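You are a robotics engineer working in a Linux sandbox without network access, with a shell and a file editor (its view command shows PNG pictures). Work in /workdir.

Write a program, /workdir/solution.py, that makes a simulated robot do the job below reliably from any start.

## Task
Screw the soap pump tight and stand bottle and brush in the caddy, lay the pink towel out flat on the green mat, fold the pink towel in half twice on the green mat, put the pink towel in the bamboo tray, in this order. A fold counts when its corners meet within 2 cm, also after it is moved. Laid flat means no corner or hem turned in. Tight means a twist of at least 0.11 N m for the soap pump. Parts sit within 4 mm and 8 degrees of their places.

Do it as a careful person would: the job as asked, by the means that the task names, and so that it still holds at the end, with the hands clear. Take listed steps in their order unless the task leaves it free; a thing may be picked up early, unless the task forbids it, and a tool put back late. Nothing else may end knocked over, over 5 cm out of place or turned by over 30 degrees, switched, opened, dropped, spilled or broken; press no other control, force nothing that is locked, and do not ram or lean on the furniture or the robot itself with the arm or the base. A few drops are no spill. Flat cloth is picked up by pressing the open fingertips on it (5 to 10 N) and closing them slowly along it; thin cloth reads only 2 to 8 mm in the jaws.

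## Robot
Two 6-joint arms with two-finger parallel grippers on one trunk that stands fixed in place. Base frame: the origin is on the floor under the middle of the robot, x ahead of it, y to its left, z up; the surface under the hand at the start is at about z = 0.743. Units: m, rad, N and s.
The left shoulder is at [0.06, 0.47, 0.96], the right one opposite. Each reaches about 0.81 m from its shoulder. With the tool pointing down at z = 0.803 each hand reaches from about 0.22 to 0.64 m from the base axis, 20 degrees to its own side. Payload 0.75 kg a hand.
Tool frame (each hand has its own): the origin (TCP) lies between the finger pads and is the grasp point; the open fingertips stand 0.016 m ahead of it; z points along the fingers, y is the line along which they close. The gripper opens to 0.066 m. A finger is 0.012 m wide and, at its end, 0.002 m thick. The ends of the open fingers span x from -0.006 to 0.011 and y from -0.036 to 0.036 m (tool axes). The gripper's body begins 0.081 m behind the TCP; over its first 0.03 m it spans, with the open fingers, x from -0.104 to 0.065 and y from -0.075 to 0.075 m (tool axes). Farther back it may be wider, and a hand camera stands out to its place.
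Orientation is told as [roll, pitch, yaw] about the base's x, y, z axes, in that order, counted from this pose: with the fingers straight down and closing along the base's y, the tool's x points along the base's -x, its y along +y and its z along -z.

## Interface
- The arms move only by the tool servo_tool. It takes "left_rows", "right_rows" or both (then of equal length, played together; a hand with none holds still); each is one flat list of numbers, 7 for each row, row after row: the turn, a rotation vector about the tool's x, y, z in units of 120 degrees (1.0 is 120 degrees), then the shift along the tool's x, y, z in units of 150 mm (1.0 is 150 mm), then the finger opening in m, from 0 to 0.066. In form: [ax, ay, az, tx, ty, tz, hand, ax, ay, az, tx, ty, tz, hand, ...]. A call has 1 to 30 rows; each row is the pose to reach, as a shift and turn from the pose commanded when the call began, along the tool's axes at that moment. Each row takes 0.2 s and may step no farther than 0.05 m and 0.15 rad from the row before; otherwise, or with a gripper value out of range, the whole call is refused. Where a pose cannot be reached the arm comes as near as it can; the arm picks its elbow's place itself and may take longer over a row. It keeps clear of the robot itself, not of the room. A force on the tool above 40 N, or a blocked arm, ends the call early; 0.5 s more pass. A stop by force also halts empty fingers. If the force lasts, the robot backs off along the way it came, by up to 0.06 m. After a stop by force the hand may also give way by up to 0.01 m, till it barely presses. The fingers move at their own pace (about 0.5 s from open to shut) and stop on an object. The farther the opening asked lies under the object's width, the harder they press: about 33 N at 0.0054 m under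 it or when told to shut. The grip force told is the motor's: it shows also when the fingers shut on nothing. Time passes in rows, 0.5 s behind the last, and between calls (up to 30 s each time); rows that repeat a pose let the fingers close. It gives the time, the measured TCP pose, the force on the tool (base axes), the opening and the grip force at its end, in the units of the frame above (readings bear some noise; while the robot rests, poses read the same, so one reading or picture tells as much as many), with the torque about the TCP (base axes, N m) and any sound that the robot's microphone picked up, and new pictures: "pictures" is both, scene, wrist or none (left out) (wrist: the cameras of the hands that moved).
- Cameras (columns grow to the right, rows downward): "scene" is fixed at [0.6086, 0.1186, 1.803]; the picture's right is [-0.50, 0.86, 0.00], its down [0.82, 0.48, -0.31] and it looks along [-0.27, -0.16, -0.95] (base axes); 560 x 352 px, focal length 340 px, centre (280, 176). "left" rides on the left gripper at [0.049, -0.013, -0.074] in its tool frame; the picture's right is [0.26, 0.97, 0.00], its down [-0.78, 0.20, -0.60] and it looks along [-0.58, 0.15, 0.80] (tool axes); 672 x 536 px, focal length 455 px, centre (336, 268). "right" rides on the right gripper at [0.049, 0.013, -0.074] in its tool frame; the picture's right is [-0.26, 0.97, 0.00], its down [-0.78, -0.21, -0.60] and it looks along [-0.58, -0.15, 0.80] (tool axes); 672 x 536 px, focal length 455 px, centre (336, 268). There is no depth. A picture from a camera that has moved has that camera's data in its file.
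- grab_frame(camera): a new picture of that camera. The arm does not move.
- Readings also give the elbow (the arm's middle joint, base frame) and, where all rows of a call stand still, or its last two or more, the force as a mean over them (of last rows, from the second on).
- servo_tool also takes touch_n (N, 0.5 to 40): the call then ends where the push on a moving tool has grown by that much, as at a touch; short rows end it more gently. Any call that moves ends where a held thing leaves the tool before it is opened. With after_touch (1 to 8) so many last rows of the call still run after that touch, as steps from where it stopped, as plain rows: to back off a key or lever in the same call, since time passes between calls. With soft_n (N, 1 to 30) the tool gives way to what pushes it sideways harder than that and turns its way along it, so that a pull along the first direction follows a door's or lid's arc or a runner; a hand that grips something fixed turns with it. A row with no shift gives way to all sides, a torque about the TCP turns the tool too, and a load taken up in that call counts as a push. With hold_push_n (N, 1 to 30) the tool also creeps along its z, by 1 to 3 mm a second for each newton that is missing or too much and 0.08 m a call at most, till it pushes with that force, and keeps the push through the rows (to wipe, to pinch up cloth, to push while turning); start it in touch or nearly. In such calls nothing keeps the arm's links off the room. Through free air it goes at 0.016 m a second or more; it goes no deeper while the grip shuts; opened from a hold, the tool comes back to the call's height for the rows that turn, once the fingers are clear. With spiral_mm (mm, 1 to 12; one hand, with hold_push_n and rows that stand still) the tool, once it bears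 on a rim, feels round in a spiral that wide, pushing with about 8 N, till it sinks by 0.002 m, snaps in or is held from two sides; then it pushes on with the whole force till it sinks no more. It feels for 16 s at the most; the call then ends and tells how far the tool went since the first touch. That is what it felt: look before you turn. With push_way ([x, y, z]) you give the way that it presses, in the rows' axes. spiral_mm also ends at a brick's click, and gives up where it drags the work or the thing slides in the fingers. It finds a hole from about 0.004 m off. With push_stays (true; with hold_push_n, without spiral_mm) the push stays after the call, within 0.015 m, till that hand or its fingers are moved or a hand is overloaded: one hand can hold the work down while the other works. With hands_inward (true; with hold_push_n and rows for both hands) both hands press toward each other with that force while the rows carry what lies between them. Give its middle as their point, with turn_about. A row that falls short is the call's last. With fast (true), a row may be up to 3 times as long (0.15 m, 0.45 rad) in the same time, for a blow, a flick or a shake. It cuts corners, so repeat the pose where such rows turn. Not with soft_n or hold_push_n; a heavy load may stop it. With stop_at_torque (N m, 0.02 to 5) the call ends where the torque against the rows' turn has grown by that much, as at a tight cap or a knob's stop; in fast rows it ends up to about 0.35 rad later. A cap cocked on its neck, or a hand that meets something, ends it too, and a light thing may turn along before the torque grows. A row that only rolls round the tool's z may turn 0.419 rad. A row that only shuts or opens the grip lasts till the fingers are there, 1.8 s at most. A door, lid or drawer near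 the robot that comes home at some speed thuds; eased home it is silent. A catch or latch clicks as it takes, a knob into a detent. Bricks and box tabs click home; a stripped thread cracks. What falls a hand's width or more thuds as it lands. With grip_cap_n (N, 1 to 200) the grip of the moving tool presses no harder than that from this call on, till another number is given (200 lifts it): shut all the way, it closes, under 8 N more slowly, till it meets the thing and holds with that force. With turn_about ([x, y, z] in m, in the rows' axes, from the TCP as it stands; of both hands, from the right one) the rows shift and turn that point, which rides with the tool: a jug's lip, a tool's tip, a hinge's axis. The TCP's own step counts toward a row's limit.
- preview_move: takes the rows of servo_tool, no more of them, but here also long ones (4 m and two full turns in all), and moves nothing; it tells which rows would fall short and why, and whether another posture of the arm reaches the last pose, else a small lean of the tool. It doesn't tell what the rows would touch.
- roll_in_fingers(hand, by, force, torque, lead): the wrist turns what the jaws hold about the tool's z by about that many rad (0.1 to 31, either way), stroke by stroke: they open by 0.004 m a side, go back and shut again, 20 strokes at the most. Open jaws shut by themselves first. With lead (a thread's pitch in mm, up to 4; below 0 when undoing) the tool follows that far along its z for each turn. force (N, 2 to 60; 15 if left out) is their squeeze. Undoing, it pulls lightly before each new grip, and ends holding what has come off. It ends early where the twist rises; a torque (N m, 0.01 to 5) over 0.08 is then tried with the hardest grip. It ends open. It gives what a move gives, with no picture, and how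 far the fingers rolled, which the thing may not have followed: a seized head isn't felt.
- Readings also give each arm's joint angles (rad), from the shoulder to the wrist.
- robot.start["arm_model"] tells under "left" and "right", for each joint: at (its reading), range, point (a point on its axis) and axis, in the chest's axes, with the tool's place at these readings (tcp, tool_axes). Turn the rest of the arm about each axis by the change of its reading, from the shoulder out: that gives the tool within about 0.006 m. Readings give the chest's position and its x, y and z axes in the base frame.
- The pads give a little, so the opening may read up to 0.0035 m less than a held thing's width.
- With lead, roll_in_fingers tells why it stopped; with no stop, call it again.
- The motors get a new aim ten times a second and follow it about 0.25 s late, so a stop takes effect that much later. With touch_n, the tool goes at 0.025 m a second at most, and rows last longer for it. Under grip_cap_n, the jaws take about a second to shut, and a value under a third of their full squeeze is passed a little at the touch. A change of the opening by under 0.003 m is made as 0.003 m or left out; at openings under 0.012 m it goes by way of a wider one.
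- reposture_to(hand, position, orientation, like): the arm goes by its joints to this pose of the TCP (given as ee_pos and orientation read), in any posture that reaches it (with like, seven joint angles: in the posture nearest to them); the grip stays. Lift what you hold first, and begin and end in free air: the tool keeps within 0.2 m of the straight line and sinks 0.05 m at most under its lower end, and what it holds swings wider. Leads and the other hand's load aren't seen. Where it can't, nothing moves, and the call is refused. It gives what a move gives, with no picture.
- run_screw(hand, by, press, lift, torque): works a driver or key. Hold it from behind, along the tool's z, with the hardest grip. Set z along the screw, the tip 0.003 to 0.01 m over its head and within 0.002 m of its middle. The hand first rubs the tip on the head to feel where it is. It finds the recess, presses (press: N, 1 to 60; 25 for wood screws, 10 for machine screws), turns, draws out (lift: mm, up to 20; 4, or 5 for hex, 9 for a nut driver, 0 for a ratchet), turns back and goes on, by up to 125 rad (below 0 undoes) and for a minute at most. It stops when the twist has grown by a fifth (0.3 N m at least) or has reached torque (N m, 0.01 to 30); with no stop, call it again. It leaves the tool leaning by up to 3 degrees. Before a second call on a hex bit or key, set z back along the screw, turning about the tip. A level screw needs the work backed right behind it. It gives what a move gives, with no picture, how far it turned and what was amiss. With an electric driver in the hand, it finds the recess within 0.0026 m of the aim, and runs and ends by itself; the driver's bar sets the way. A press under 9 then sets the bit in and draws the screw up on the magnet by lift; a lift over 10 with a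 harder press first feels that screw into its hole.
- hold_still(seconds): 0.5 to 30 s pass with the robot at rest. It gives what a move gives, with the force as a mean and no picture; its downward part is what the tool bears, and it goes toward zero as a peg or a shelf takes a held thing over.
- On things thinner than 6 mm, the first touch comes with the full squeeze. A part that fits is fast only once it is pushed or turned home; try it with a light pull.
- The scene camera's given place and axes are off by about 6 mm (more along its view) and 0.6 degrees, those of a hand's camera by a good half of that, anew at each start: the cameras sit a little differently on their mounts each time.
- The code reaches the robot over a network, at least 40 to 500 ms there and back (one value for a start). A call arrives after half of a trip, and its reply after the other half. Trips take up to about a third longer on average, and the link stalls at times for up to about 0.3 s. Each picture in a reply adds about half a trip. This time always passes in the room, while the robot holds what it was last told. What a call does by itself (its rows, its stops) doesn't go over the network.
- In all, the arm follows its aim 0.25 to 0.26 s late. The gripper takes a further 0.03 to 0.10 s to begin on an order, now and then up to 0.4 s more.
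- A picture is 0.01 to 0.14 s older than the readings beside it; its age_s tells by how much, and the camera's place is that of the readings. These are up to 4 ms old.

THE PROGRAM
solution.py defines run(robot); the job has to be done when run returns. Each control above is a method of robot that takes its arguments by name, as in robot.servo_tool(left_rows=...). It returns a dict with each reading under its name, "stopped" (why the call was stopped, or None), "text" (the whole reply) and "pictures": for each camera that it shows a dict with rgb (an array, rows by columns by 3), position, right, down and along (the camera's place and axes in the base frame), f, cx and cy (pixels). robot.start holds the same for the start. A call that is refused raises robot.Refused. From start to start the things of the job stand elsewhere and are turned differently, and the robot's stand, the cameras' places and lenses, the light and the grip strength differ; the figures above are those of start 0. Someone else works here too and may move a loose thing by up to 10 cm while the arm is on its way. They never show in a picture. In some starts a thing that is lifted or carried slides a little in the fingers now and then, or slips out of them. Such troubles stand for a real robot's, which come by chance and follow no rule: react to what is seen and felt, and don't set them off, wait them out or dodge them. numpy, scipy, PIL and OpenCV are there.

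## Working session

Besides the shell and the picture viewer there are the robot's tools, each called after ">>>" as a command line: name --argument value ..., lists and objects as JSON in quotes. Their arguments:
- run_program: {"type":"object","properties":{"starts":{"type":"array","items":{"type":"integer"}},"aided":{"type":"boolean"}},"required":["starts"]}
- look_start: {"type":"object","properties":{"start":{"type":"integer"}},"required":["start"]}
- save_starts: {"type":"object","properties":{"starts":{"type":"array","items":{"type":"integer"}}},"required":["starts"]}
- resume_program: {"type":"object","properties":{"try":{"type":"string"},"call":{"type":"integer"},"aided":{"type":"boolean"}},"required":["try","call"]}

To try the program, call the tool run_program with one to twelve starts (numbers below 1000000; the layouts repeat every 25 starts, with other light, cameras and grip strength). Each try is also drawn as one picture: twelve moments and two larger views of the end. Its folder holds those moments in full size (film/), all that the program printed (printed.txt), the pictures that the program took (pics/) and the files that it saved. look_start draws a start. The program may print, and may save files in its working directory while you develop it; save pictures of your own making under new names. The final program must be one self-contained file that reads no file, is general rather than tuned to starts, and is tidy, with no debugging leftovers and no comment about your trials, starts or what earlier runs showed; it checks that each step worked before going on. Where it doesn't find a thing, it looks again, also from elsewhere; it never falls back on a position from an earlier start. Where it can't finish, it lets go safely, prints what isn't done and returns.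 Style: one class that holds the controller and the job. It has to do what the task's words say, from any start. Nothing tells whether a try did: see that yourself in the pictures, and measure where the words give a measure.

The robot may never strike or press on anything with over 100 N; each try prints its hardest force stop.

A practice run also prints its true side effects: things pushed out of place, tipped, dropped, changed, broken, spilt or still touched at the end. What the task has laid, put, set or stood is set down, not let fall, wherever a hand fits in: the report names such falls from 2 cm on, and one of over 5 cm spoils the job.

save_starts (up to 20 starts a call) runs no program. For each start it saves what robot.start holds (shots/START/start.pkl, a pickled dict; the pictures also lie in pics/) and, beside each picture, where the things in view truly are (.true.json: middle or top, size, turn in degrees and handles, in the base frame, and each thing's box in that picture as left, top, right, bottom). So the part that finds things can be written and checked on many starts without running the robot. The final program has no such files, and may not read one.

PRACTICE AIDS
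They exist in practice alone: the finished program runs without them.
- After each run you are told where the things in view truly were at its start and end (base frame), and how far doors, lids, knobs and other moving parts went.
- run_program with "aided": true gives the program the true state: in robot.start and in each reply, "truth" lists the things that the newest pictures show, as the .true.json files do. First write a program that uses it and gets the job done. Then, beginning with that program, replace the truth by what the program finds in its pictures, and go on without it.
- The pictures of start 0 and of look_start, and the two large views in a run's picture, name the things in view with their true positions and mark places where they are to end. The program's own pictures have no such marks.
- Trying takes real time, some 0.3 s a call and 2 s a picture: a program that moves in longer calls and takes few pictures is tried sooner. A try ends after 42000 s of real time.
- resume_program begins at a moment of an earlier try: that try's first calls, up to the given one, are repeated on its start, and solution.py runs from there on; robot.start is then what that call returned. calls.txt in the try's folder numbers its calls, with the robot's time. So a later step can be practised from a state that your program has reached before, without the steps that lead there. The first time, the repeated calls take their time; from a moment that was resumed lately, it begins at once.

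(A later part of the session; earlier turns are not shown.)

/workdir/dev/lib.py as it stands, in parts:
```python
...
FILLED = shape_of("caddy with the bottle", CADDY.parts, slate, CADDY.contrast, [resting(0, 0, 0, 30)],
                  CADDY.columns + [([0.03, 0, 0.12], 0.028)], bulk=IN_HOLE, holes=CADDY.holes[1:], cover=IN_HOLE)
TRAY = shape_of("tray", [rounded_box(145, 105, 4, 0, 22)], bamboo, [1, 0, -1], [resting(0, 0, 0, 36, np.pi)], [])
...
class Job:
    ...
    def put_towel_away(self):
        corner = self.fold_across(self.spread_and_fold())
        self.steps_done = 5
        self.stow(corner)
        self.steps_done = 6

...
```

```bash
cd /workdir/dev; cat src/c_cloth.py
```

```text
# ---------------------------------------------------------------- the towel in pictures

def finger_mask(view):
    """The part of a hand camera's picture that its own fingers hide."""
    mask = np.zeros(view.rgb.shape[:2], np.uint8)
    if view.name != "scene":
        for edges in finger_edges(view.opening).reshape(2, 3, 2, 3):
            ends = project(view.mount, edges)
            far = ends[:, 0] + 2000 * unit(ends[:, 1] - ends[:, 0])
            cv2.fillConvexPoly(mask, cv2.convexHull(np.int32([ends[0, 0], ends[2, 0], far[0], far[2]])), 1)
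    return cv2.dilate(mask, np.ones((13, 13), np.uint8)) > 0


def pink_mask(view):
    bright, red, blue = colours(view.rgb, view.white)
    pink = (red > 0.12) & (red + blue > 0.14) & (blue > -0.12) & (bright * np.expm1(red) > 0.05)
    return (opened(pink, 3) > 0) & ~finger_mask(view)


def cloth_map(views, z):
    """Two maps of the table: where the towel is, and where it surely is not. Later views overrule earlier ones."""
    cloth, bare = np.zeros((2,) + GRID.shape[:2], bool)
    for view in views:
        pixels = project(view, GRID + z * UP)
        pink = pink_mask(view)
        bright = colours(view.rgb, view.white)[0]
        clear = ((green_mask(view.rgb) > 0) | (bright > 0.5)) & ~finger_mask(view)
        known = cv2.morphologyEx((clear | pink).astype(np.uint8), cv2.MORPH_CLOSE, np.ones((7, 7), np.uint8))
        known = within(pink, pixels) & (sample(known.astype(np.float32), pixels) > 0.99)
        pink = sample(pink.astype(np.float32), pixels) > 0.5
        cloth, bare = np.where(known, pink, cloth), np.where(known, ~pink, bare)
    parts = blobs(cloth, 150)
    if not parts:
        raise RuntimeError("the towel is not in view")
    return binary_fill_holes(parts[0]), bare


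def cloth_tip(cloth, direction, near=None):
    """The point of the cloth that lies farthest in a direction, and the way from it into the cloth."""
    points = GRID[cloth]
    if near is not None:
        points = points[norm(points[:, :2] - near[:2]) < 0.06]
    if len(points) < 50:
        raise RuntimeError("the towel's corner is not in view")
    for _ in range(2):
        tip = points[np.argsort(points @ direction)[-3:]].mean(0)
        direction = unit(tip - points[norm(points - tip) < 0.035].mean(0))
        points = points[norm(points - tip) < 0.05]
    return tip, -direction


def edge_strength(view, start, direction, z):
    """How clearly an edge runs across the cloth from a point, about in a direction."""
    image = np.log(cv2.GaussianBlur(view.rgb.sum(2, dtype=np.float32), (0, 0), 0.6) + 10)
    inside = cv2.erode(pink_mask(view).astype(np.uint8), np.ones((5, 5), np.uint8)).astype(np.float32)
    best = 0.0
    for angle in heading(direction) + np.radians(np.arange(-14, 15, 2)):
        pixels = project(view, at_height(start, z) + np.arange(0.015, 0.06, 0.002)[:, None, None] * level(angle)
                         + np.arange(-0.006, 0.0061, 0.002)[:, None] * level(angle + np.pi / 2))
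        weight = sample(inside, pixels).min(1)
        best = max(best, np.ptp(np.diff(sample(image, pixels), axis=1).T @ weight / (weight.sum() + 3)))
    return best


def top_flap(view, middle):
    """Of a towel laid down by two opposite corners: the side on which the upper flap's tip lies, and that tip.

    The upper flap's edge runs on across the lower one from the notch between the two tips."""
    cloth = cloth_map([view], MAT_Z + LAYER)[0]
    tips = {hand: cloth_tip(cloth & (SIDE[hand] * (GRID[..., 1] - middle) > 0), level(np.pi - 0.35 * SIDE[hand]))[0]
            for hand in HANDS}
    rim = GRID[tuple(np.int32(outline(cloth)).T[::-1])]
    span = tips["left"] - tips["right"]
    share, depth = (rim - tips["right"]) @ span / (span @ span), (rim - tips["right"]) @ np.cross(unit(span), UP)
    notch = rim[np.argmax(np.where((share > 0.2) & (share < 0.8) & (depth < 0.11), depth, -1))]
    hand = max(HANDS, key=lambda hand: edge_strength(view, notch, notch - tips[hand], MAT_Z + LAYER))
    return hand, tips[hand]


def sheet_of(cloth):
    """The smallest rectangle round the cloth: its pose and size, and the cloth's own corners in it."""
    points = GRID[cloth] + MAT_Z * UP
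    axes = about_z(wrap(np.radians(cv2.minAreaRect(np.float32(points[:, :2]))[2]), np.pi / 2))
    local = points @ axes
    low, high = np.percentile(local, [0.5, 99.5], axis=0)
    corners = {(i, k): points[np.argsort(local @ [i, k, 0])[-3:]].mean(0) for i in (-1, 1) for k in (-1, 1)}
    return SimpleNamespace(middle=axes @ (low + high) / 2, axes=axes, size=(high - low)[:2] / 0.99 + CELL,
                           corners=corners, points=points, area=len(points) * CELL ** 2)


def corner_angle(sheet, corner):
    """The angle between the cloth's two edges at a corner."""
    distance = norm(sheet.points - sheet.corners[corner])
    return np.sum((distance > 0.04) & (distance < 0.08)) * CELL ** 2 / ((0.08 ** 2 - 0.04 ** 2) / 2)


def has_open_edge(sheet, side):
    """Whether a whole long edge with two free corners lies on the near (-1) or far (1) side."""
    length = norm(sheet.corners[side, 1] - sheet.corners[side, -1])
    return (sheet.area > 0.58 * TOWEL.prod() and abs(length - TOWEL[1] + 0.015) < 0.035
            and all(1.25 < corner_angle(sheet, (side, k)) < 2.0 for k in (-1, 1)))


def lies_flat(sheet):
    """Whether the cloth shows the towel's full size, with four sharp corners."""
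    gaps = [norm(corner - sheet.middle - sheet.axes @ [i * TOWEL[0] / 2, k * TOWEL[1] / 2, 0])
            for (i, k), corner in sheet.corners.items()]
    return sheet.area > 0.975 * TOWEL.prod() and max(gaps) < 0.016


def stack_corner(view, guess, ways):
    """Near a guess, between hems that face two ways: the corner of the top layer, and that of all layers together.

    Seen from the top layer outward, its hem is the first place where the picture darkens sharply."""
    steps = np.arange(-0.08, 0.06, 0.0005)
    pixels = project(view, guess + steps[:, None, None] * ways[0] + steps[:, None] * ways[1])
    shade = np.log(sample(view.rgb.sum(2, dtype=np.float32), pixels) + 10)
    bare = sample(pink_mask(view).astype(np.float32), pixels) < 0.5
    if bare[40:70, 40:70].mean() > 0.3 or bare[-30:, -30:].mean() < 0.7:
        raise RuntimeError("the towel's corner is not where it should be")
    hems = []
    for shade, bare in ((shade.T, bare.T), (shade, bare)):
        fall = np.maximum(-gaussian_filter(shade, (3, 1.3), order=(0, 1)), 0)
        sharp = fall - (np.roll(fall, 5, 1) + np.roll(fall, -5, 1)) / 2 > 0.016
        last = np.argmax(bare & (steps > -0.05), 1)
        hems.append(steps[[np.minimum(np.argmax((sharp | bare) & (steps > -0.05), 1) + 2, last), last]])
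    corners = np.full((2, 2), -0.025)
    for k in (0, 1) * 3:
        along = steps - corners[0, 1 - k]
        for layer, band in enumerate((np.abs(along + 0.015) < 0.01, np.abs(along + 0.024) < 0.012)):
            places, reach = hems[k][layer, band], along[band]
            half = len(places) // 2
            slant = np.median((places[-half:] - places[:half]) / (reach[-half:] - reach[:half]))
            corners[layer, k] = np.clip(np.median(places - np.clip(slant, -0.2, 0.2) * reach), -0.04, 0.055)
    return guess + corners[0] @ ways, guess + corners.max(0) @ ways


def lowest_ray(view):
    """The line of sight to the lowest point of the hanging towel."""
    parts = blobs(pink_mask(view), 500)
    if not parts:
        raise RuntimeError("the towel slipped from the fingers")
    ray = unit(rays(view, outline(parts[0])))
    return view.position, unit(ray[np.argsort(ray[:, 2])[:8]].mean(0))


def hanging_middle(view, tip, way, height):
    """The hanging towel's tip, shifted across a way of approach toward the middle of the cloth within a height over it."""
    ray = rays(view, np.argwhere(pink_mask(view))[::7, ::-1])
    offsets = view.position + ray * ((tip - view.position) @ way / (ray @ way))[:, None] - tip
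    across = np.cross(way, UP)
    aside = np.r_[0, offsets[(offsets[:, 2] < height) & (norm(offsets) < 0.07)] @ across]
    return tip + np.clip(aside.mean(), -0.016, 0.016) * across


def meeting_point(lines, weights):
    """The point nearest to several lines, each given as (origin, direction)."""
    across = [weight * (np.eye(3) - np.outer(way, way)) for (_, way), weight in zip(lines, weights)]
    return np.linalg.solve(sum(across), sum(matrix @ origin for matrix, (origin, _) in zip(across, lines)))
```

```bash
cd /workdir/runs; cat > /tmp/tl.sh <<'E'
#!/bin/bash
for r in "$@"; do echo == $r; awk '/FILLED|FAILED/{f=1} f' /workdir/runs/$r/log.txt | grep -E "\] (sheet|heap|length|flap|FLAT|FOLD|TRAY|RETRY|REOPEN|SUCCESS|TIMEUP)" | sed -E 's/np.True_/T/g; s/np.False_/F/g; s/True/T/g; s/False/F/g; s/ +/ /g; s/RuntimeError//; s/\[.put_towel_away., .put_towel_away., /[/; s/ 743. \]/]/; s/\.[0-9]\]/]/' | cut -c1-130 | awk '/length/{printf "%s L%s/%s",(p?"":$1), $3,$5; p=1; next} /heap 0/{next} /flap/{printf " flap %s\n",$3; p=0; next} {if(p)print ""; p=0; print}'; done
E
chmod +x /tmp/tl.sh; /tmp/tl.sh 029_start40{4,5,6,7,8,9} 029_start41{0,1}
```

```text
== 029_start404
[318] sheet [ 642.7 -271.1] [146. 232.] area 0.193 [1.84 1.47 1.66 1.37] [F, F] F
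[353] L418/3.6 L443/2.6 L453/4.6 flap left
[445] sheet [321.3 31.] [224.7 501.1] area 0.487 [0.9 1.74 0.9 0.99] [F, F] F
[486] L399/5.9 L465/2.6 flap right
[553] sheet [389.3 -33.9] [289.4 427.1] area 0.881 [1.62 1.06 1.66 1.74] [F, T] F
[582] sheet [412.2 -38.6] [295.5 437.5] area 0.965 [1.65 1.73 1.54 1.59] [T, T] F
[610] sheet [414.3 -32.8] [303.6 435.9] area 0.992 [1.64 1.55 1.72 1.7 ] [T, T] T
[610] FLAT 0.97 -1
[634] FOLD1 [[8, -5, 16], [2, 0, 19]]
[668] FOLD2 21.0 [[0, 0, 0], [-2, -1, 6], [4, -12, 13], [-5, 7, 21]]
[668] RETRY ('the corners of the folded towel lie 19 mm apart') ['fold_across', 'fold_across']
[679] sheet [313. 44. 743.] [169.7 232.3] area 0.290 [1.8 1.7 1.79 1.77] [F, F] F
[722] L362/0.3 L366/1.3 L337/7.9 L373/2.3 L466/3.6 L411/3.0 L464/4.0 flap right
[928] sheet [404. -39. 743.] [309.1 432.3] area 0.995 [1.63 1.54 2. 1.76] [T, T] F
[958] sheet [402.8 -35.7] [302.8 437.5] area 1.004 [1.71 1.68 1.57 1.65] [T, T] T
[958] FLAT 0.98 1
[981] FOLD1 [[19, 5, 11], [0, 9, 18]]
[981] REOPEN
[1010] sheet [321.3 -24.9] [155.6 447.4] area 0.508 [1.68 1.55 1.73 1.69] [F, F] F
[1057] L415/6.3 L364/3.6 L392/7.6 L427/4.6 L302/6.9 L408/4.0
[1197] TIMEUP
== 029_start405
[343] sheet [ 632. -234.5] [148.8 238. ] area 0.201 [1.78 1.27 1.66 1.41] [F, F] F
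[381] L468/1.6 L452/2.4 L482/2.2 flap right
[476] sheet [384.1 -37.] [297.3 432.4] area 0.969 [1.69 1.59 1.69 2.05] [T, F] F
[508] sheet [408.1 -22.6] [296.2 434.2] area 0.959 [1.61 1.4 1.72 1.73] [T, T] F
[537] sheet [389. -21. 743.] [299. 436.3] area 0.989 [1.73 1.74 1.65 1.65] [T, T] T
[537] FLAT 0.97 1
[561] FOLD1 [[10, -1, 13], [0, 1, 14]]
[597] FOLD2 38.5 [[0, 0, 0], [0, 6, 12], [20, -7, 23], [14, 31, 25]]
[597] RETRY ('the corners of the folded towel lie 46 mm apart') ['fold_across', 'fold_across']
[608] sheet [306.4 29.] [154.4 232. ] area 0.266 [1.74 1.62 1.64 1.82] [F, F] F
[649] L279/4.2 L373/2.6 L456/2.7 flap right
[744] sheet [362.3 -59.3] [299.7 432.7] area 0.975 [1.89 1.72 1.7 1.52] [T, T] F
[776] sheet [387.7 -24.9] [300.1 436.4] area 0.989 [1.7 1.72 1.61 1.58] [T, T] T
[776] FLAT 0.98 1
[800] FOLD1 [[2, -4, 13], [3, 0, 15]]
[835] FOLD2 14.3 [[0, 0, 0], [1, 0, 6], [9, -10, 14], [3, 3, 21]]
[840] sheet [316.5 40.] [156.5 232.3] area 0.270 [1.83 1.7 1.76 1.8 ] [F, F] F
[959] sheet [ 334.1 -244.3] [171.5 418.1] area 0.385 [2.15 1.79 1.29 1.8 ] [F, F] F
[959] TRAY 363.8 [[0, 0, 0], [-102, 123, 6], [-92, 352, -3], [-93, 327, 4]]
[959] RETRY ('the towel does not lie folded within the tray') ['stow', 'stow', 'check_stowed']
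[967] sheet [ 333. -245.9] [171.5 419.6] area 0.388 [2.16 1.77 1.29 1.88] [F, F] F
[1006] L422/2.2 L490/5.6 flap right
[1081] sheet [391.5 -65.7] [296.8 431.8] area 0.958 [2.11 1.42 1.71 1.78] [F, T] F
[1112] sheet [396.9 -16.3] [298.6 436.6] area 0.986 [1.81 1.76 1.61 1.72] [T, T] T
[1112] FLAT 0.98 1
[1136] FOLD1 [[0, -3, 13], [-4, 7, 8]]
[1136] REOPEN
[1167] sheet [317.5 -29.1] [154.3 442.5] area 0.492 [1.62 1.69 1.72 1.76] [F, F] F
[1210] L388/3.2 L458/4.8 flap right
[1284] sheet [389.2 -37.6] [291.4 401.2] area 0.675 [1.61 1.41 1.73 3.03] [T, F] F
[1308] RETRY ("the towel's corners could not be picked up") ['spread_and_fold', 'spread_towel', 'lay_again', 'lift_edge']
[1322] sheet [374. -34.8] [297.5 407.4] area 0.689 [1.56 1.51 1.72 3. ] [F, F] F
[1369] L449/3.4
[1369] TIMEUP
== 029_start406
[376] sheet [ 626.9 -316.1] [168.6 236.5] area 0.215 [1.97 1.25 1.45 1.16] [F, F] F
[414] L459/2.9 L475/0.2 L475/2.3 flap right
[505] sheet [388.6 -41.2] [302.4 438.9] area 1.002 [1.78 1.55 1.73 1.76] [T, T] T
[505] FLAT 0.98 -1
[530] FOLD1 [[-6, -3, 7], [-11, 1, 12]]
[567] FOLD2 38.3 [[0, 0, 0], [-11, 7, 5], [1, -11, 5], [-9, 26, 18]]
[567] RETRY ('the corners of the folded towel lie 40 mm apart') ['fold_across', 'fold_across']
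[580] sheet [290. 41. 743.] [171.7 234.3] area 0.293 [1.88 1.71 1.78 1.83] [F, F] F
[624] L481/2.7 L436/2.6 L449/2.4 L456/2.7 L429/2.7 L459/2.3 flap right
[803] sheet [395.7 -45.] [306.2 433.1] area 0.992 [1.69 1.55 1.7 1.76] [T, T] T
[834] sheet [395.9 -21.6] [299.8 434.9] area 0.981 [1.78 1.72 1.67 1.69] [T, T] F
[865] sheet [401.7 -24.4] [300.3 436. ] area 0.963 [1.7 1.58 1.72 1.71] [T, T] F
[897] sheet [393. -27.2] [301.7 437.7] area 1.001 [1.7 1.69 1.63 1.61] [T, T] T
[897] FLAT 0.98 1
[922] FOLD1 [[4, 1, 8], [-26, 14, 1]]
[922] REOPEN
[954] sheet [327.9 -24.1] [158.7 447. ] area 0.524 [1.69 1.64 1.71 1.75] [F, F] F
[998] L397/6.0 L426/0.0 L417/2.7 L481/1.1 flap left
[1116] sheet [391.3 -5.6] [300.7 436.6] area 0.992 [1.59 1.81 1.78 1.69] [T, T] F
[1146] sheet [394.7 -27.8] [301. 438.6] area 1.003 [1.71 1.74 1.65 1.62] [T, T] T
[1146] FLAT 0.99 1
[1171] FOLD1 [[1, -1, 11], [4, 3, 6]]
[1208] FOLD2 20.2 [[0, 0, 0], [4, 2, 6], [6, -13, 15], [3, 7, 23]]
[1208] RETRY ('the corners of the folded towel lie 22 mm apart') ['fold_across', 'fold_across']
[1221] sheet [313. 46. 743.] [161.6 232.3] area 0.277 [1.78 1.59 1.8 1.78] [F, F] F
[1262] L284/0.0 L278/4.0 L348/3.1 L471/2.5
[1350] TIMEUP
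== 029_start407
[403] sheet [ 634.2 -233.8] [147.9 231.1] area 0.189 [1.67 1.19 1.68 1.38] [F, F] F
[456] L474/2.0 L464/3.9 flap right
[541] sheet [386. 7. 743.] [296.9 424.2] area 0.932 [2.09 1.48 1.69 1.71] [F, T] F
[577] sheet [393.7 25.3] [298.2 430.6] area 0.949 [1.74 1.7 1.54 1.6 ] [T, T] F
[613] sheet [402. 28. 743.] [301. 438.4] area 1.004 [1.67 1.67 1.73 1.67] [T, T] T
[613] FLAT 0.98 -1
[643] FOLD1 [[-5, -9, 12], [-9, 8, 1]]
[688] FOLD2 13.0 [[0, 0, 0], [-11, 7, 1], [-2, 3, 15], [1, 12, 25]]
[695] sheet [317. 43. 743.] [157.6 222.2] area 0.263 [1.76 1.69 1.73 1.71] [F, F] F
[828] TRAY 25.5 [[0, 0, 0], [13, -10, 3], [25, 5, 13], [14, 10, 28]]
[828] RETRY ('the corners of the folded towel have shifted') ['stow', 'stow', 'check_stowed']
[842] sheet [ 356.8 -337.4] [215.4 160.7] area 0.251 [1.76 1.64 1.66 1.68] [F, F] F
[895] L193/8.6
[920] RETRY ('the towel slipped from the fingers') ['spread_and_fold', 'spread_towel', 'shake_out', 'take_diagonal', 'take_lowest_
[944] sheet [407.1 81.2] [164.4 169.8] area 0.161 [1.58 2.09 1.75 1.68] [F, F] F
[999] L404/2.3 L451/2.3 L466/2.7 flap left
[1116] sheet [386.1 35.] [301.8 432.2] area 0.984 [1.58 1.64 1.74 1.68] [T, T] T
[1116] FLAT 0.97 -1
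[1146] FOLD1 [[7, -1, 18], [-3, 6, 19]]
[1191] FOLD2 20.6 [[0, 0, 0], [-6, 4, 6], [8, -10, 13], [0, 9, 24]]
[1191] RETRY ('the corners of the folded towel lie 21 mm apart') ['fold_across', 'fold_across']
[1207] sheet [295.1 50.1] [156.8 231.9] area 0.270 [1.73 1.66 1.81 1.71] [F, F] F
[1260] L423/5.5 L371/3.5 L379/5.9
[1353] TIMEUP
== 029_start408
[334] sheet [ 625.8 -257.7] [150.5 233.9] area 0.194 [1.79 1.59 1.55 1.37] [F, F] F
[377] L481/1.3 L447/4.0 L463/2.7 flap right
[477] sheet [383.6 -35.6] [280.5 439.2] area 0.928 [1.74 1.56 1.71 1.68] [T, T] F
[507] sheet [408.6 -36.4] [291.4 439.7] area 0.929 [1.73 1.71 1.68 1.52] [T, T] F
[536] sheet [406. -21.6] [303.2 437.2] area 1.003 [1.63 1.59 1.73 1.69] [T, T] T
[536] FLAT 0.98 -1
[558] FOLD1 [[-3, -3, 13], [-4, 12, 21]]
[593] FOLD2 15.0 [[0, 0, 0], [-8, 9, 6], [2, 0, 13], [1, 15, 19]]
[598] sheet [323. 51. 743.] [161.6 226.2] area 0.274 [1.84 1.74 1.79 1.69] [F, F] F
[695] sheet [ 346. -378.4] [254.4 160.6] area 0.252 [1.61 2.02 1.61 2.18] [F, F] F
[695] TRAY 205.3 [[0, 0, 0], [0, -8, 8], [3, 1, 15], [-202, 12, 43]]
[695] SUCCESS
[695] RETRY ('again') ['put_towel_away']
== 029_start409
[442] sheet [ 598.6 -253.] [167.8 249.6] area 0.219 [1.77 1.07 1.67 1.07] [F, F] F
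[487] L467/0.0 L468/2.7 L450/2.7 L464/2.3 flap right
[626] sheet [304.4 -89.8] [239.6 500.7] area 0.555 [2.04 1.11 1.35 0.98] [F, F] F
[676] L466/2.7 L443/4.6 L451/1.5 flap left
[794] sheet [361.5 13.1] [279.5 428.1] area 0.876 [1.54 2.09 1.8 1.8 ] [F, T] F
[830] sheet [400. -22. 743.] [284.8 434.3] area 0.910 [1.72 1.66 1.43 1.62] [T, T] F
[830] RETRY ('the left hand cannot reach [0.32 0.166 0.743]') ['spread_and_fold', 'spread_towel', 'lay_again', 'lift_edge', 'edge_
[842] sheet [400. -22. 743.] [284.8 434.3] area 0.909 [1.74 1.66 1.43 1.62] [T, T] F
[878] sheet [399. -29.1] [282.8 440.2] area 0.880 [1.63 1.57 1.56 1.62] [T, T] F
[878] RETRY ('the left hand cannot reach [0.312 0.155 0.743]') ['spread_and_fold', 'spread_towel', 'lay_again', 'lift_edge', 'edge
[890] sheet [399. -30. 743.] [282.8 438.4] area 0.879 [1.63 1.57 1.57 1.62] [T, T] F
[927] sheet [405.8 -31.6] [281. 440.6] area 0.877 [1.7 1.59 1.69 1.6 ] [T, T] F
[927] RETRY ('the left hand cannot reach [0.321 0.153 0.743]') ['spread_and_fold', 'spread_towel', 'lay_again', 'lift_edge', 'edge
[938] sheet [405.9 -31.6] [280.9 440.6] area 0.877 [1.7 1.59 1.69 1.6 ] [T, T] F
[974] sheet [398.8 -28.1] [277.6 441.3] area 0.866 [1.7 1.58 1.6 1.54] [T, T] F
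[974] RETRY ('the left hand cannot reach [0.317 0.155 0.743]') ['spread_and_fold', 'spread_towel', 'lay_again', 'lift_edge', 'edge
[985] sheet [398.8 -28.1] [277.6 441.3] area 0.866 [1.7 1.58 1.6 1.54] [T, T] F
[1021] sheet [404.8 -38.4] [266.5 439.9] area 0.843 [1.7 1.62 1.52 1.53] [T, T] F
[1021] RETRY ('the left hand cannot reach [0.318 0.148 0.743]') ['spread_and_fold', 'spread_towel', 'lay_again', 'lift_edge', 'edg
[1032] sheet [404.9 -38.4] [266.3 439.9] area 0.844 [1.7 1.67 1.52 1.53] [T, T] F
[1069] sheet [413.5 -33.4] [257.9 444.1] area 0.815 [1.72 1.62 1.53 1.49] [T, T] F
[1069] RETRY ('the left hand cannot reach [0.333 0.148 0.743]') ['spread_and_fold', 'spread_towel', 'lay_again', 'lift_edge', 'edg
[1080] sheet [413.3 -33.4] [258.3 444.4] area 0.816 [1.73 1.64 1.53 1.49] [T, T] F
[1117] sheet [417.7 -33.8] [254.2 446.5] area 0.786 [1.75 1.67 1.56 1.47] [T, T] F
[1117] RETRY ('the left hand cannot reach [0.343 0.148 0.743]') ['spread_and_fold', 'spread_towel', 'lay_again', 'lift_edge', 'edg
[1128] sheet [417.7 -33.7] [254.2 446.7] area 0.786 [1.75 1.67 1.57 1.47] [T, T] F
[1165] sheet [416.2 -41.] [250.9 443.6] area 0.771 [1.77 1.62 1.39 1.54] [T, T] F
[1201] sheet [401. -24. 743.] [299. 434.3] area 0.950 [1.75 1.67 1.77 1.73] [T, T] F
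[1236] sheet [399. -25. 743.] [294.9 432.3] area 0.948 [1.82 1.61 1.66 1.71] [T, T] F
[1236] RETRY ('the left hand cannot reach [0.32 0.174 0.743]') ['spread_and_fold', 'spread_towel', 'lay_again', 'lift_edge', 'edge
[1247] sheet [399. -25. 743.] [294.9 432.3] area 0.948 [1.83 1.61 1.67 1.71] [T, T] F
[1284] sheet [403.1 -26.1] [291.4 434.6] area 0.936 [1.7 1.63 1.52 1.71] [T, T] F
[1284] RETRY ('the left hand cannot reach [0.314 0.166 0.743]') ['spread_and_fold', 'spread_towel', 'lay_again', 'lift_edge', 'edg
[1296] sheet [403.2 -26.2] [291.4 434.7] area 0.936 [1.7 1.63 1.52 1.71] [T, T] F
[1333] sheet [400.7 -22.1] [284.2 435.9] area 0.886 [1.76 1.55 1.45 1.63] [T, T] F
[1333] RETRY ('the left hand cannot reach [0.322 0.17 0.743]') ['spread_and_fold', 'spread_towel', 'lay_again', 'lift_edge', 'edge
== 029_start410
[293] sheet [ 567.2 -300.9] [147. 249.5] area 0.190 [1.86 1.41 1.79 1.1 ] [F, F] F
[329] L492/0.6 L491/2.2 flap left
[389] sheet [336.9 -52.3] [289.5 411. ] area 0.648 [1.59 1.74 2.15 1.67] [T, F] F
[406] RETRY ("the towel's corners could not be picked up") ['spread_and_fold', 'spread_towel', 'lay_again', 'lift_edge']
[419] sheet [336.3 -52.2] [288.9 410.9] area 0.646 [1.46 1.76 2.15 1.74] [T, F] F
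[438] RETRY ("the towel's corners could not be picked up") ['spread_and_fold', 'spread_towel', 'lay_again', 'lift_edge']
[451] sheet [335.3 -51.7] [289. 410.] area 0.646 [1.42 1.72 2.15 1.74] [T, F] F
[451] RETRY ('the right hand cannot reach [ 0.219 -0.223 0.743]') ['spread_and_fold', 'spread_towel', 'lay_again', 'lift_edge', 'e
[458] sheet [335.3 -52.] [288.7 410.2] area 0.645 [1.43 1.75 2.15 1.74] [T, F] F
[458] RETRY ('the right hand cannot reach [ 0.219 -0.223 0.743]') ['spread_and_fold', 'spread_towel', 'lay_again', 'lift_edge', 'e
[465] sheet [335.2 -51.9] [288.8 410.2] area 0.646 [1.43 1.76 2.15 1.74] [T, F] F
[465] RETRY ('the right hand cannot reach [ 0.218 -0.224 0.743]') ['spread_and_fold', 'spread_towel', 'lay_again', 'lift_edge', 'e
[472] sheet [335.3 -51.9] [288.7 410.3] area 0.645 [1.42 1.75 2.15 1.74] [T, F] F
[472] RETRY ('the right hand cannot reach [ 0.219 -0.223 0.743]') ['spread_and_fold', 'spread_towel', 'lay_again', 'lift_edge', 'e
[479] sheet [335.6 -51.9] [289.4 409.9] area 0.646 [1.44 1.71 2.15 1.74] [T, F] F
[479] RETRY ('the right hand cannot reach [ 0.218 -0.224 0.743]') ['spread_and_fold', 'spread_towel', 'lay_again', 'lift_edge', 'e
[485] sheet [335.3 -52.] [288.8 409.8] area 0.645 [1.45 1.76 2.15 1.74] [T, F] F
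[485] RETRY ('the right hand cannot reach [ 0.219 -0.223 0.743]') ['spread_and_fold', 'spread_towel', 'lay_again', 'lift_edge', 'e
[492] sheet [335.2 -51.8] [288.9 410.3] area 0.646 [1.46 1.76 2.15 1.74] [T, F] F
[492] RETRY ('the right hand cannot reach [ 0.216 -0.223 0.743]') ['spread_and_fold', 'spread_towel', 'lay_again', 'lift_edge', 'e
[500] sheet [335.5 -51.8] [289.6 409.8] area 0.646 [1.45 1.72 2.14 1.74] [T, F] F
[500] RETRY ('the right hand cannot reach [ 0.219 -0.223 0.743]') ['spread_and_fold', 'spread_towel', 'lay_again', 'lift_edge', 'e
== 029_start411
[371] sheet [ 650.6 -244.2] [145.8 238. ] area 0.196 [1.87 1.5 1.76 1.34] [F, F] F
[409] L413/1.9 L461/2.4 flap right
[480] sheet [380.8 -47.] [302.1 440. ] area 0.999 [2.23 1.6 1.71 1.79] [F, T] F
[510] sheet [392.4 -21.] [302.8 439.4] area 1.009 [1.8 1.77 1.61 1.63] [T, T] T
[510] FLAT 0.99 1
[534] FOLD1 [[11, 2, 8], [-6, 9, 19]]
[570] FOLD2 28.0 [[0, 0, 0], [-7, 14, 6], [9, -9, 19], [-6, 12, 20]]
[570] RETRY ('the corners of the folded towel lie 22 mm apart') ['fold_across', 'fold_across']
[582] sheet [314. 30. 743.] [163.6 232.3] area 0.281 [1.98 1.69 1.9 1.82] [F, F] F
[622] L274/0.0 L262/2.6 L340/2.4 L473/2.9 flap right
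[741] sheet [395.9 -38.5] [303.5 433. ] area 0.971 [1.62 1.61 1.75 1.7 ] [T, T] F
[771] sheet [389.4 -27.] [291.3 436.9] area 0.951 [1.77 1.75 1.43 1.62] [T, T] F
[800] sheet [396.3 -25.] [301.7 439.9] area 1.005 [1.7 1.66 1.7 1.71] [T, T] T
[800] FLAT 0.98 -1
[824] FOLD1 [[7, -6, 21], [7, 5, 21]]
[860] FOLD2 10.2 [[0, 0, 0], [0, 5, 8], [-1, 2, 15], [-2, 10, 22]]
[865] sheet [316.8 38.1] [161. 229.1] area 0.278 [1.8 1.75 1.83 1.75] [F, F] F
[973] sheet [ 354.6 -396.5] [208.7 175.8] area 0.256 [1.66 1.81 1.79 1.72] [F, F] F
[973] TRAY 14.8 [[0, 0, 0], [4, 4, 7], [13, 7, 10], [3, 3, 20]]
[973] SUCCESS
[973] RETRY ('again') ['put_towel_away']
```

```bash
cd /workdir/dev; cat /tmp/r2.py; python3 /tmp/r2.py 025 027 029 | cut -c1-220
```

```text
import sys; sys.path.insert(0,'/tmp')
from g1 import *
for run in sys.argv[1:]:
  for r in sorted(glob.glob('/workdir/runs/%s_*'%run)):
    M=marks(r); order=None
    for i,m in enumerate(M):
        if m[0]=='order': order=ast.literal_eval(m[2])
        if m[0]=='before' and order:
            S={}
            for x in M[i:]:
                if x[0] in('before','shut','lifted','hanging','over','moved') and x[0] not in S: S[x[0]]=x
                if x[0] in('moved','RETRY'): break
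            if 'moved' not in S or 'shut' not in S: continue
            T=S['shut'][3]['right']; R=np.array([[1,1,0],[-1,1,0],[0,0,2**.5]])/2**.5
            rel=lambda C:(C[order]-[T[0],T[1],743])@R.T
            C=S['moved'][2][order]; D=np.linalg.norm(C[:,None,:2]-C[:,:2],axis=2).max()
            print(r[-12:-9],r[-3:],'%3.0f'%D,'bef',*[f(c[:2]) for c in rel(S['before'][2])],'| shut w%.0f z%.0f'%(S['shut'][4]['right'],T[2]-743),*[f(c) for c in rel(S['shut'][2])])
025 100 200 bef [-34,-6] [-32,-3] [-29,-1] [-24,-2] | shut w51 z10 [-32,-6,3] [-29,-3,18] [-23,-1,23] [-22,5,26]
025 101 200 bef [-31,2] [-30,0] [-28,-4] [-24,-4] | shut w13 z10 [-36,7,10] [-31,5,21] [-28,-4,26] [-24,-4,37]
025 101  17 bef [-56,-21] [-57,-16] [-52,-21] [-46,-28] | shut w12 z15 [-21,10,14] [-29,5,18] [-29,-2,46] [-18,-5,52]
025 101  15 bef [-16,6] [-27,2] [-24,-4] [-22,-10] | shut w12 z1 [-17,-2,6] [-22,2,14] [-24,4,30] [-19,-2,36]
025 101  21 bef [-8,11] [-17,7] [-19,6] [-20,2] | shut w10 z1 [-8,1,5] [-17,3,17] [-18,5,33] [-17,1,38]
025 102  26 bef [-60,-13] [-60,-21] [-62,-20] [-55,-17] | shut w9 z16 [-28,11,24] [-26,6,18] [-33,3,48] [-26,7,51]
025 102  26 bef [-15,20] [-19,12] [-32,1] [-34,3] | shut w12 z5 [-18,3,8] [-28,-3,10] [-34,0,22] [-35,12,30]
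025 102  34 bef [-2,-1] [-15,-12] [-21,-8] [-28,1] | shut w20 z2 [1,1,8] [-11,-6,20] [-16,-2,27] [-25,9,28]
025 102  41 bef [-12,2] [-27,-3] [-36,-3] [-46,4] | shut w9 z2 [-11,0,4] [-25,3,18] [-34,6,24] [-44,12,28]
025 103  28 bef [-24,9] [-28,6] [-20,10] [-7,8] | shut w8 z4 [-17,-1,3] [-21,1,30] [-12,1,33] [3,-2,51]
025 103  21 bef [-37,3] [-47,5] [-36,7] [-19,6] | shut w11 z4 [-34,4,11] [-43,-4,21] [-30,2,36] [-19,3,47]
025 104  26 bef [-11,9] [-13,9] [-17,-3] [-6,-7] | shut w8 z-1 [-8,1,8] [-8,5,14] [-13,0,20] [4,4,45]
025 104  21 bef [-29,14] [-28,13] [-34,8] [-9,14] | shut w11 z-1 [-24,5,6] [-22,12,10] [-30,14,21] [-5,5,49]
025 104  15 bef [-47,-7] [-46,-2] [-53,-2] [-33,-1] | shut w13 z12 [-24,7,32] [-24,11,38] [-24,9,47] [-9,14,43]
025 104  18 bef [-11,6] [-14,8] [-20,5] [-5,9] | shut w10 z-1 [-11,5,2] [-13,10,5] [-20,12,20] [-5,10,32]
025 105 203 bef [-33,-1] [-31,4] [-30,-1] [-21,1] | shut w11 z10 [-32,4,3] [-22,5,22] [-24,-10,24] [-17,-10,37]
025 119  11 bef [-15,7] [-17,5] [-15,-4] [-13,3] | shut w7 z3 [-13,-3,4] [-12,4,16] [-10,0,20] [-11,3,31]
025 119  17 bef [-19,-10] [-24,0] [-24,-8] [-27,-3] | shut w11 z2 [-16,4,4] [-21,8,16] [-23,-4,30] [-28,4,34]
025 119  24 bef [-43,-11] [-46,1] [-53,-14] [-58,-4] | shut w16 z16 [-15,6,15] [-22,22,30] [-24,5,33] [-17,27,54]
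025 119  32 bef [-3,-7] [-9,10] [-15,-8] [-21,9] | shut w9 z1 [4,-3,4] [-2,0,4] [-11,0,19] [-15,9,15]
025 120  18 bef [-25,5] [-19,7] [-29,2] [-21,5] | shut w37 z-0 [-18,6,5] [-13,5,12] [-23,2,14] [-15,6,30]
025 120  17 bef [-20,14] [-16,14] [-32,6] [-24,15] | shut w8 z-0 [-17,4,3] [-15,6,13] [-30,-1,26] [-15,6,39]
025 120  22 bef [-48,-4] [-47,-2] [-62,-10] [-52,-4] | shut w10 z16 [-26,11,19] [-25,10,26] [-31,7,39] [-22,18,44]
025 120  27 bef [-3,17] [-7,17] [-24,10] [-19,18] | shut w8 z-0 [1,-3,4] [-4,0,10] [-23,10,18] [-15,10,12]
025 121 208 bef [-26,8] [-27,13] [-29,-3] [-18,3] | shut w9 z5 [-27,13,4] [-17,8,25] [-22,-8,25] [-10,6,42]
025 121  19 bef [-56,-16] [-50,-23] [-57,-24] [-50,-12] | shut w12 z18 [-30,10,12] [-20,5,21] [-33,-4,54] [-23,12,53]
025 121  17 bef [-16,14] [-15,3] [-26,0] [-19,17] | shut w29 z-0 [-13,4,4] [-11,-1,9] [-22,-1,12] [-16,13,25]
025 122  18 bef [-57,-20] [-58,-18] [-57,-25] [-46,-28] | shut w11 z19 [-20,4,16] [-28,-1,17] [-30,-4,49] [-18,-1,55]
025 122  16 bef [-9,9] [-22,4] [-22,-3] [-21,-3] | shut w9 z2 [-10,-5,10] [-21,2,17] [-23,-1,24] [-19,4,39]
025 122  18 bef [-6,-2] [-18,1] [-22,-2] [-21,1] | shut w10 z2 [-7,-6,2] [-18,-2,12] [-22,-1,18] [-22,3,29]
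025 122  19 bef [-12,-5] [-23,-4] [-29,-8] [-30,-6] | shut w14 z2 [-8,-1,2] [-23,1,15] [-25,-1,22] [-28,1,31]
025 123  19 bef [-28,10] [-27,2] [-31,-3] [-25,4] | shut w9 z3 [-20,7,10] [-22,3,7] [-25,0,14] [-17,6,32]
025 123  18 bef [-16,11] [-20,1] [-27,-5] [-22,9] | shut w9 z3 [-16,6,6] [-19,4,9] [-26,0,16] [-19,7,33]
025 123  26 bef [-16,6] [-24,4] [-32,-2] [-29,9] | shut w10 z3 [-14,7,6] [-20,7,10] [-30,1,17] [-28,6,36]
025 123  30 bef [-46,4] [-54,-5] [-64,-15] [-64,-4] | shut w14 z20 [-22,15,25] [-20,11,19] [-20,9,17] [-34,9,54]
025 124  13 bef [-27,2] [-19,-2] [-22,-5] [-18,-4] | shut w10 z7 [-22,7,13] [-12,0,23] [-15,-5,24] [-15,-7,30]
025 124  15 bef [-29,0] [-21,5] [-28,-6] [-26,-7] | shut w10 z1 [-27,-2,10] [-18,6,35] [-24,-1,33] [-25,-3,42]
025 124  23 bef [-67,-12] [-63,-10] [-68,-21] [-70,-23] | shut w14 z15 [-44,5,26] [-31,10,41] [-30,5,36] [-34,6,44]
025 124  34 bef [-14,15] [-11,26] [-20,12] [-27,9] | shut w10 z1 [-9,-2,4] [-7,0,7] [-16,-2,11] [-33,5,25]
025 124 219 bef [-32,-5] [-28,-15] [-31,5] [-30,9] | shut w10 z9 [-30,11,4] [-23,-7,15] [-26,0,14] [-24,8,25]
027 213   4 bef [-31,8] [-27,-1] [-28,2] [-20,-2] | shut w8 z4 [-20,5,9] [-18,-4,21] [-17,3,38] [-11,0,42]
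027 215  24 bef [-14,1] [-19,0] [-22,-14] [-13,-5] | shut w8 z3 [-10,-4,9] [-10,1,21] [-11,-5,22] [-1,2,39]
027 216 297 bef [-25,1] [-21,-5] [-19,-15] [-19,8] | shut w7 z2 [-19,0,3] [-9,2,9] [-7,-1,13] [-6,0,40]
027 216  17 bef [-26,-7] [-33,-7] [-38,-9] [-29,-4] | shut w8 z6 [-15,2,6] [-19,1,8] [-26,-4,12] [-18,-4,28]
027 217  18 bef [-27,7] [-24,9] [-25,5] [-21,8] | shut w37 z3 [-21,5,13] [-14,9,16] [-16,7,23] [-13,10,32]
027 218  18 bef [-20,-1] [-16,-10] [-22,-9] [-11,-17] | shut w9 z1 [-12,-3,7] [-4,-3,13] [-13,-7,21] [0,-3,40]
027 220  20 bef [-37,6] [-37,8] [-36,8] [-25,11] | shut w9 z0 [-26,9,11] [-28,6,21] [-25,1,26] [-16,6,36]
027 221 187 bef [-13,-4] [-20,6] [-23,-4] [-14,8] | shut w7 z1 [-8,0,2] [-13,1,12] [-13,-2,20] [-7,4,33]
027 222  12 bef [-24,-5] [-19,1] [-21,-4] [-19,1] | shut w10 z2 [-18,-4,5] [-8,-2,9] [-14,-1,27] [-13,3,26]
027 223  12 bef [-24,6] [-24,7] [-28,-8] [-19,4] | shut w6 z4 [-20,2,3] [-12,5,19] [-9,0,26] [-9,4,30]
029 401 438 bef [-25,-1] [-18,10] [-22,-2] [-18,9] | shut w13 z2 [-25,-2,4] [-13,0,9] [-13,-9,25] [-7,-3,33]
029 402  22 bef [-25,-3] [-30,7] [-33,-3] [-21,4] | shut w7 z5 [-19,1,8] [-12,5,30] [-16,-3,31] [-3,0,42]
029 402  15 bef [-26,-2] [-23,0] [-29,-8] [-25,6] | shut w8 z2 [-22,0,3] [-16,0,7] [-23,-4,18] [-18,5,30]
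029 405 363 bef [-21,-3] [-20,-3] [-22,-16] [-17,-3] | shut w10 z2 [-16,-3,3] [-10,-5,19] [-1,-8,44] [1,0,42]
029 407  22 bef [-25,-10] [-28,3] [-24,-7] [-16,-2] | shut w7 z3 [-12,-6,4] [-19,0,8] [-11,-5,29] [-3,-6,47]
029 408 204 bef [-21,-4] [-20,8] [-20,-6] [-10,6] | shut w7 z1 [-13,0,7] [-13,2,15] [-9,-2,28] [3,2,31]
029 411  10 bef [-27,-4] [-23,-1] [-26,-2] [-21,4] | shut w12 z3 [-20,-2,12] [-16,1,21] [-19,1,34] [-10,5,36]
```

```bash
cd /workdir/dev; cat /tmp/g1.py /tmp/k1.py; python3 /tmp/k1.py 2>&1 | cut -c1-200 | head -70; cat exp/tw10.py
```

```text
import re,glob,sys,ast,numpy as np
f=lambda a:str(np.int32(np.round(a)).tolist()).replace(' ','')
def marks(r):
    out=[]
    for l in open(r+'/log.txt'):
        m=re.match(r'\[ *([\d.]+)\] (\S+) ?(.*)',l)
        if not m: continue
        if m[2].startswith('@'):
            C,T,W=ast.literal_eval(m[3]); out.append((m[2][1:],float(m[1]),np.array(C),{h:np.array(t) for h,t in T.items()},W))
        else: out.append((m[2],float(m[1]),m[3]))
    return out
if __name__=='__main__':
  for r in sorted(glob.glob('/workdir/runs/%s_*'%sys.argv[1])):
    M=marks(r); order=None
    for i,m in enumerate(M):
        if m[0]=='order': order=ast.literal_eval(m[2])
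        if m[0]=='shift' and m[2].startswith('2'):
            chk=[x for x in M[:i] if x[0]=='check'][-1]; seq=[]
            for x in M[i:]:
                if x[0] in('shut','lifted','over','pinned','opened','check'): seq.append(x)
                if x[0]=='check': break
            if len(seq)<6: continue
            sh=ast.literal_eval(m[2][m[2].index('{'):]); print(r[-3:],m[2][2:m[2].index('{')])
            for h,t,b in (('left',2,3),('right',1,0)):
                C0=chk[2][order]; s=''
                for x in seq:
                    C=x[2][order]
                    s+=' %s T%s B%s'%(x[0][:3],f(np.r_[(C[t]-C0[t])[:2],C[t,2]-743]),f(np.r_[(C[b]-C0[b])[:2],C[b,2]-743])) if x[0] in('shut','over','opened','check') else ''
                print('   ',h[0],'want',f(sh[h]),'z0',f(C0[[t,b],2]-743),'w',seq[1][4][h],s)
import sys; sys.path.insert(0,'/tmp')
from g1 import *
rows=[]
for r in sorted(glob.glob('/workdir/runs/%s_*'%sys.argv[1])):
    M=marks(r); order=None; n=0
    for i,m in enumerate(M):
        if m[0]=='order': order=ast.literal_eval(m[2]); n=0
        if m[0]=='stack':
            seq={}
            for x in M[i:]:
                if x[0] in('before','shut','lifted','hanging','over','opened','moved','press') and x[0] not in seq: seq[x[0]]=x
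                if x[0] in('moved','RETRY'): break
            if 'moved' not in seq: continue
            g=lambda k:seq[k][2][order]; tip=lambda k:seq[k][3]['right']
            tray=tip('over')[1]<-250; R=np.array([[0,1,0],[-1,0,0],[0,0,1.]]) if tray else np.eye(3)
            B=g('before'); E=(g('moved')-g('moved')[0])@R.T; d=E-(B-B[0]); mx=lambda C:np.linalg.norm(C[:,None,:2]-C[:,:2],axis=2).max()
            rows.append((m[2],n,r[-3:]+' n%d %s w%4.1f %3.0f->%3.0f d %s | before-tip %s shut %s lifted %s'%(n,'T' if tray else ' ',seq['lifted'][4]['right'],mx(B),mx(E),f(d[1:,:2]),f((B-tip('shut'))[:,:2]),f(g('shut')-tip('shut')),f((g('lifted')-tip('lifted'))[0])))); n+=1
last=None
for k,n,s in sorted(rows):
    if k!=last: print(k); last=k
    print('  ',s)
Traceback (most recent call last):
  File "/tmp/k1.py", line 4, in <module>
    for r in sorted(glob.glob('/workdir/runs/%s_*'%sys.argv[1])):
                                                   ~~~~~~~~^^^
IndexError: list index out of range
def true_corners(j): return np.array(j.truths['pink towel']['own_corners'])
def report(j,name):
    C=true_corners(j)[j.order]; D=norm(C[:,None,:2]-C[:,:2]); j.say(name,mm(D.max()),np.int32(mm(C-C[0])).tolist()); return D.max()
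def stack_option(j,k):
    j.how=[('squeeze',.026,.5,0),('squeeze',.034,.5,0),('edge',.028,.6,.4),('squeeze',.03,.5,0)][(j.variant+k+j.cycle)%4]; j.say('stack',j.how)
def side_look(j,sheet):
    j.say('side'); j.watch('right',sheet.corners[-1,-1]+.012*UP,.24,1.05,1.35)
def towel(j):
    global lies_flat
    real=lies_flat; t=[0]
    lies_flat=lambda s: real(s) or (j.reading['time_s']>t[0]+260 and s.area>.96*TOWEL.prod())
    for attempt in range(9):
        try:
            t[0]=j.reading['time_s']
            sheet=j.spread_towel(); j.say('FLAT',j.truths['pink towel']['lies_open'],j.laid_by); j.state('flat%d'%j.cycle)
            C=true_corners(j); j.order=[int(np.argmax(C[:,:2]@w)) for w in ([-1,-1],[1,-1],[1,1],[-1,1])]; j.say('order',j.order); j.mark('flat')
            corners=j.fold_long(sheet); j.state('fold1_%d'%j.cycle)
            C=true_corners(j)[j.order]; j.say('FOLD1',np.int32(mm([C[2]-C[3],C[1]-C[0]])).tolist())
            j.fold_across(corners); sheet=j.survey(4); e=report(j,'FOLD2'); j.state('fold2_%d'%j.cycle)
            for k in range(3):
                if e>.045: raise Failure('spoilt')
                if k<2: side_look(j,sheet)
                stack_option(j,k); j.move_stack(sheet,np.array([.35,.04,MAT_Z]),level(-np.pi/2)); sheet=j.survey(4); e=report(j,'MOVED'); j.mark('moved')
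            stack_option(j,3); j.stow(sheet); j.survey(4); report(j,'TRAY'); j.mark('moved')
            j.watch('right',j.things['tray'][0],.34,0.,0.); j.cycle+=1
            if time.time()-j.t0>j.cap-1200: return
        except Failure as e:
            j.say('RETRY',e); j.tw(); j.cycle+=1
            j.drop_towel()
def run(robot):
    j=Dev(robot); j.cap=5000; j.quick()
    try:
        scene=j.look('scene')
        for s in (BOTTLE,BRUSH,CADDY): j.notice(scene,s)
        towel(j)
    except Failure as e: j.say('FAIL',e)
    except TimeUp: j.say('TIMEUP')
    j.done()
```

```bash
cd /workdir/dev; python3 /tmp/k1.py 025 2>&1 | cut -d'|' -f1 | cut -c1-200 | head -70; grep -n "def take_stack" -A48 /tmp/src_025/p_towel.py | cut -c1-170
```

```text
('edge', 0.028, 0.6, 0.4)
   101 n0   w11.5  16-> 17 d [[-1,-13],[-2,-16],[-5,-18]] 
   102 n0   w 8.6   8-> 26 d [[-2,-3],[-2,-19],[-7,-26]] 
   121 n0   w12.2  14-> 19 d [[-2,-6],[-2,-10],[-7,-7]] 
   122 n0   w11.1  15-> 18 d [[-4,-14],[-5,-14],[-13,-19]] 
   104 n2   w13.0  21-> 15 d [[-1,-5],[2,-6],[-4,-8]] 
   119 n2   w16.3  17-> 24 d [[-5,1],[-2,0],[-8,5]] 
   120 n2   w10.1  17-> 22 d [[-3,-5],[-4,-6],[-9,-7]] 
   124 n2   w13.3  15-> 23 d [[-7,6],[-7,1],[-10,-3]] 
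   123 n3 T w13.6  26-> 30 d [[5,-3],[8,-3],[5,-8]] 
('squeeze', 0.026, 0.5, 0)
   103 n0   w 7.4  21-> 28 d [[-7,-1],[-4,1],[-2,4]] 
   104 n0   w 8.2  17-> 26 d [[2,2],[-5,5],[-1,22]] 
   119 n0   w 7.0  11-> 11 d [[-11,6],[-13,5],[-16,0]] 
   120 n0   w 7.0  11-> 18 d [[-1,-3],[-3,-9],[-7,-5]] 
   124 n0   w 9.7  10-> 13 d [[-6,6],[-3,-1],[-3,-5]] 
   123 n1   w 8.7  19-> 18 d [[-8,3],[-9,2],[-9,-1]] 
   101 n2   w10.1  15-> 21 d [[2,-2],[0,-4],[-1,-6]] 
   102 n2   w 7.0  26-> 34 d [[-5,2],[-4,-2],[-5,-6]] 
   122 n2   w10.0  16-> 18 d [[3,-1],[1,-3],[1,-5]] 
('squeeze', 0.03, 0.5, 0)
   123 n0   w 8.3  13-> 19 d [[-2,-6],[-3,-8],[-8,-4]] 
   101 n1   w11.2  17-> 15 d [[1,1],[-5,2],[-9,1]] 
   102 n1   w11.5  26-> 26 d [[-5,-8],[-10,7],[-19,9]] 
   121 n1   w 9.3  19-> 17 d [[3,2],[0,0],[1,-10]] 
   122 n1   w 9.2  18-> 16 d [[-5,7],[-10,7],[-13,9]] 
   104 n3 T w10.0  15-> 18 d [[-1,-2],[-4,-4],[-4,-1]] 
   119 n3 T w 8.3  24-> 32 d [[-2,-2],[-10,3],[-7,-6]] 
   120 n3 T w 7.6  22-> 27 d [[-3,6],[-10,5],[-13,1]] 
   124 n3 T w 9.7  23-> 34 d [[6,-10],[0,-12],[-10,-17]] 
('squeeze', 0.034, 0.5, 0)
   100 n0   w10.8  11->200 d [[-159,-124],[-160,-126],[-164,-125]] 
   101 n0   w12.2   9->200 d [[-120,-158],[-117,-162],[-122,-166]] 
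   105 n0   w10.3  12->203 d [[-144,-144],[-145,-146],[-158,-146]] 
   121 n0   w 8.6  16->208 d [[-168,-116],[-168,-120],[-177,-117]] 
   124 n0   w 9.4  25->219 d [[-87,-178],[-75,-206],[-76,-214]] 
   103 n1   w11.2  28-> 21 d [[3,-7],[3,-9],[-1,-14]] 
   104 n1   w11.0  26-> 21 d [[-4,4],[-8,7],[-8,0]] 
   119 n1   w11.2  11-> 17 d [[-1,4],[0,-6],[-5,-5]] 
   120 n1   w 8.3  18-> 17 d [[-2,-1],[-3,0],[1,-1]] 
   124 n1   w 9.7  13-> 15 d [[-1,-5],[0,-4],[-2,-7]] 
   123 n2   w10.0  18-> 26 d [[5,-5],[6,-9],[4,-11]] 
   102 n3 T w 9.0  34-> 41 d [[5,-5],[4,-6],[-2,-8]] 
   122 n3 T w10.8  18-> 19 d [[-1,3],[-1,2],[-1,-1]] 
```

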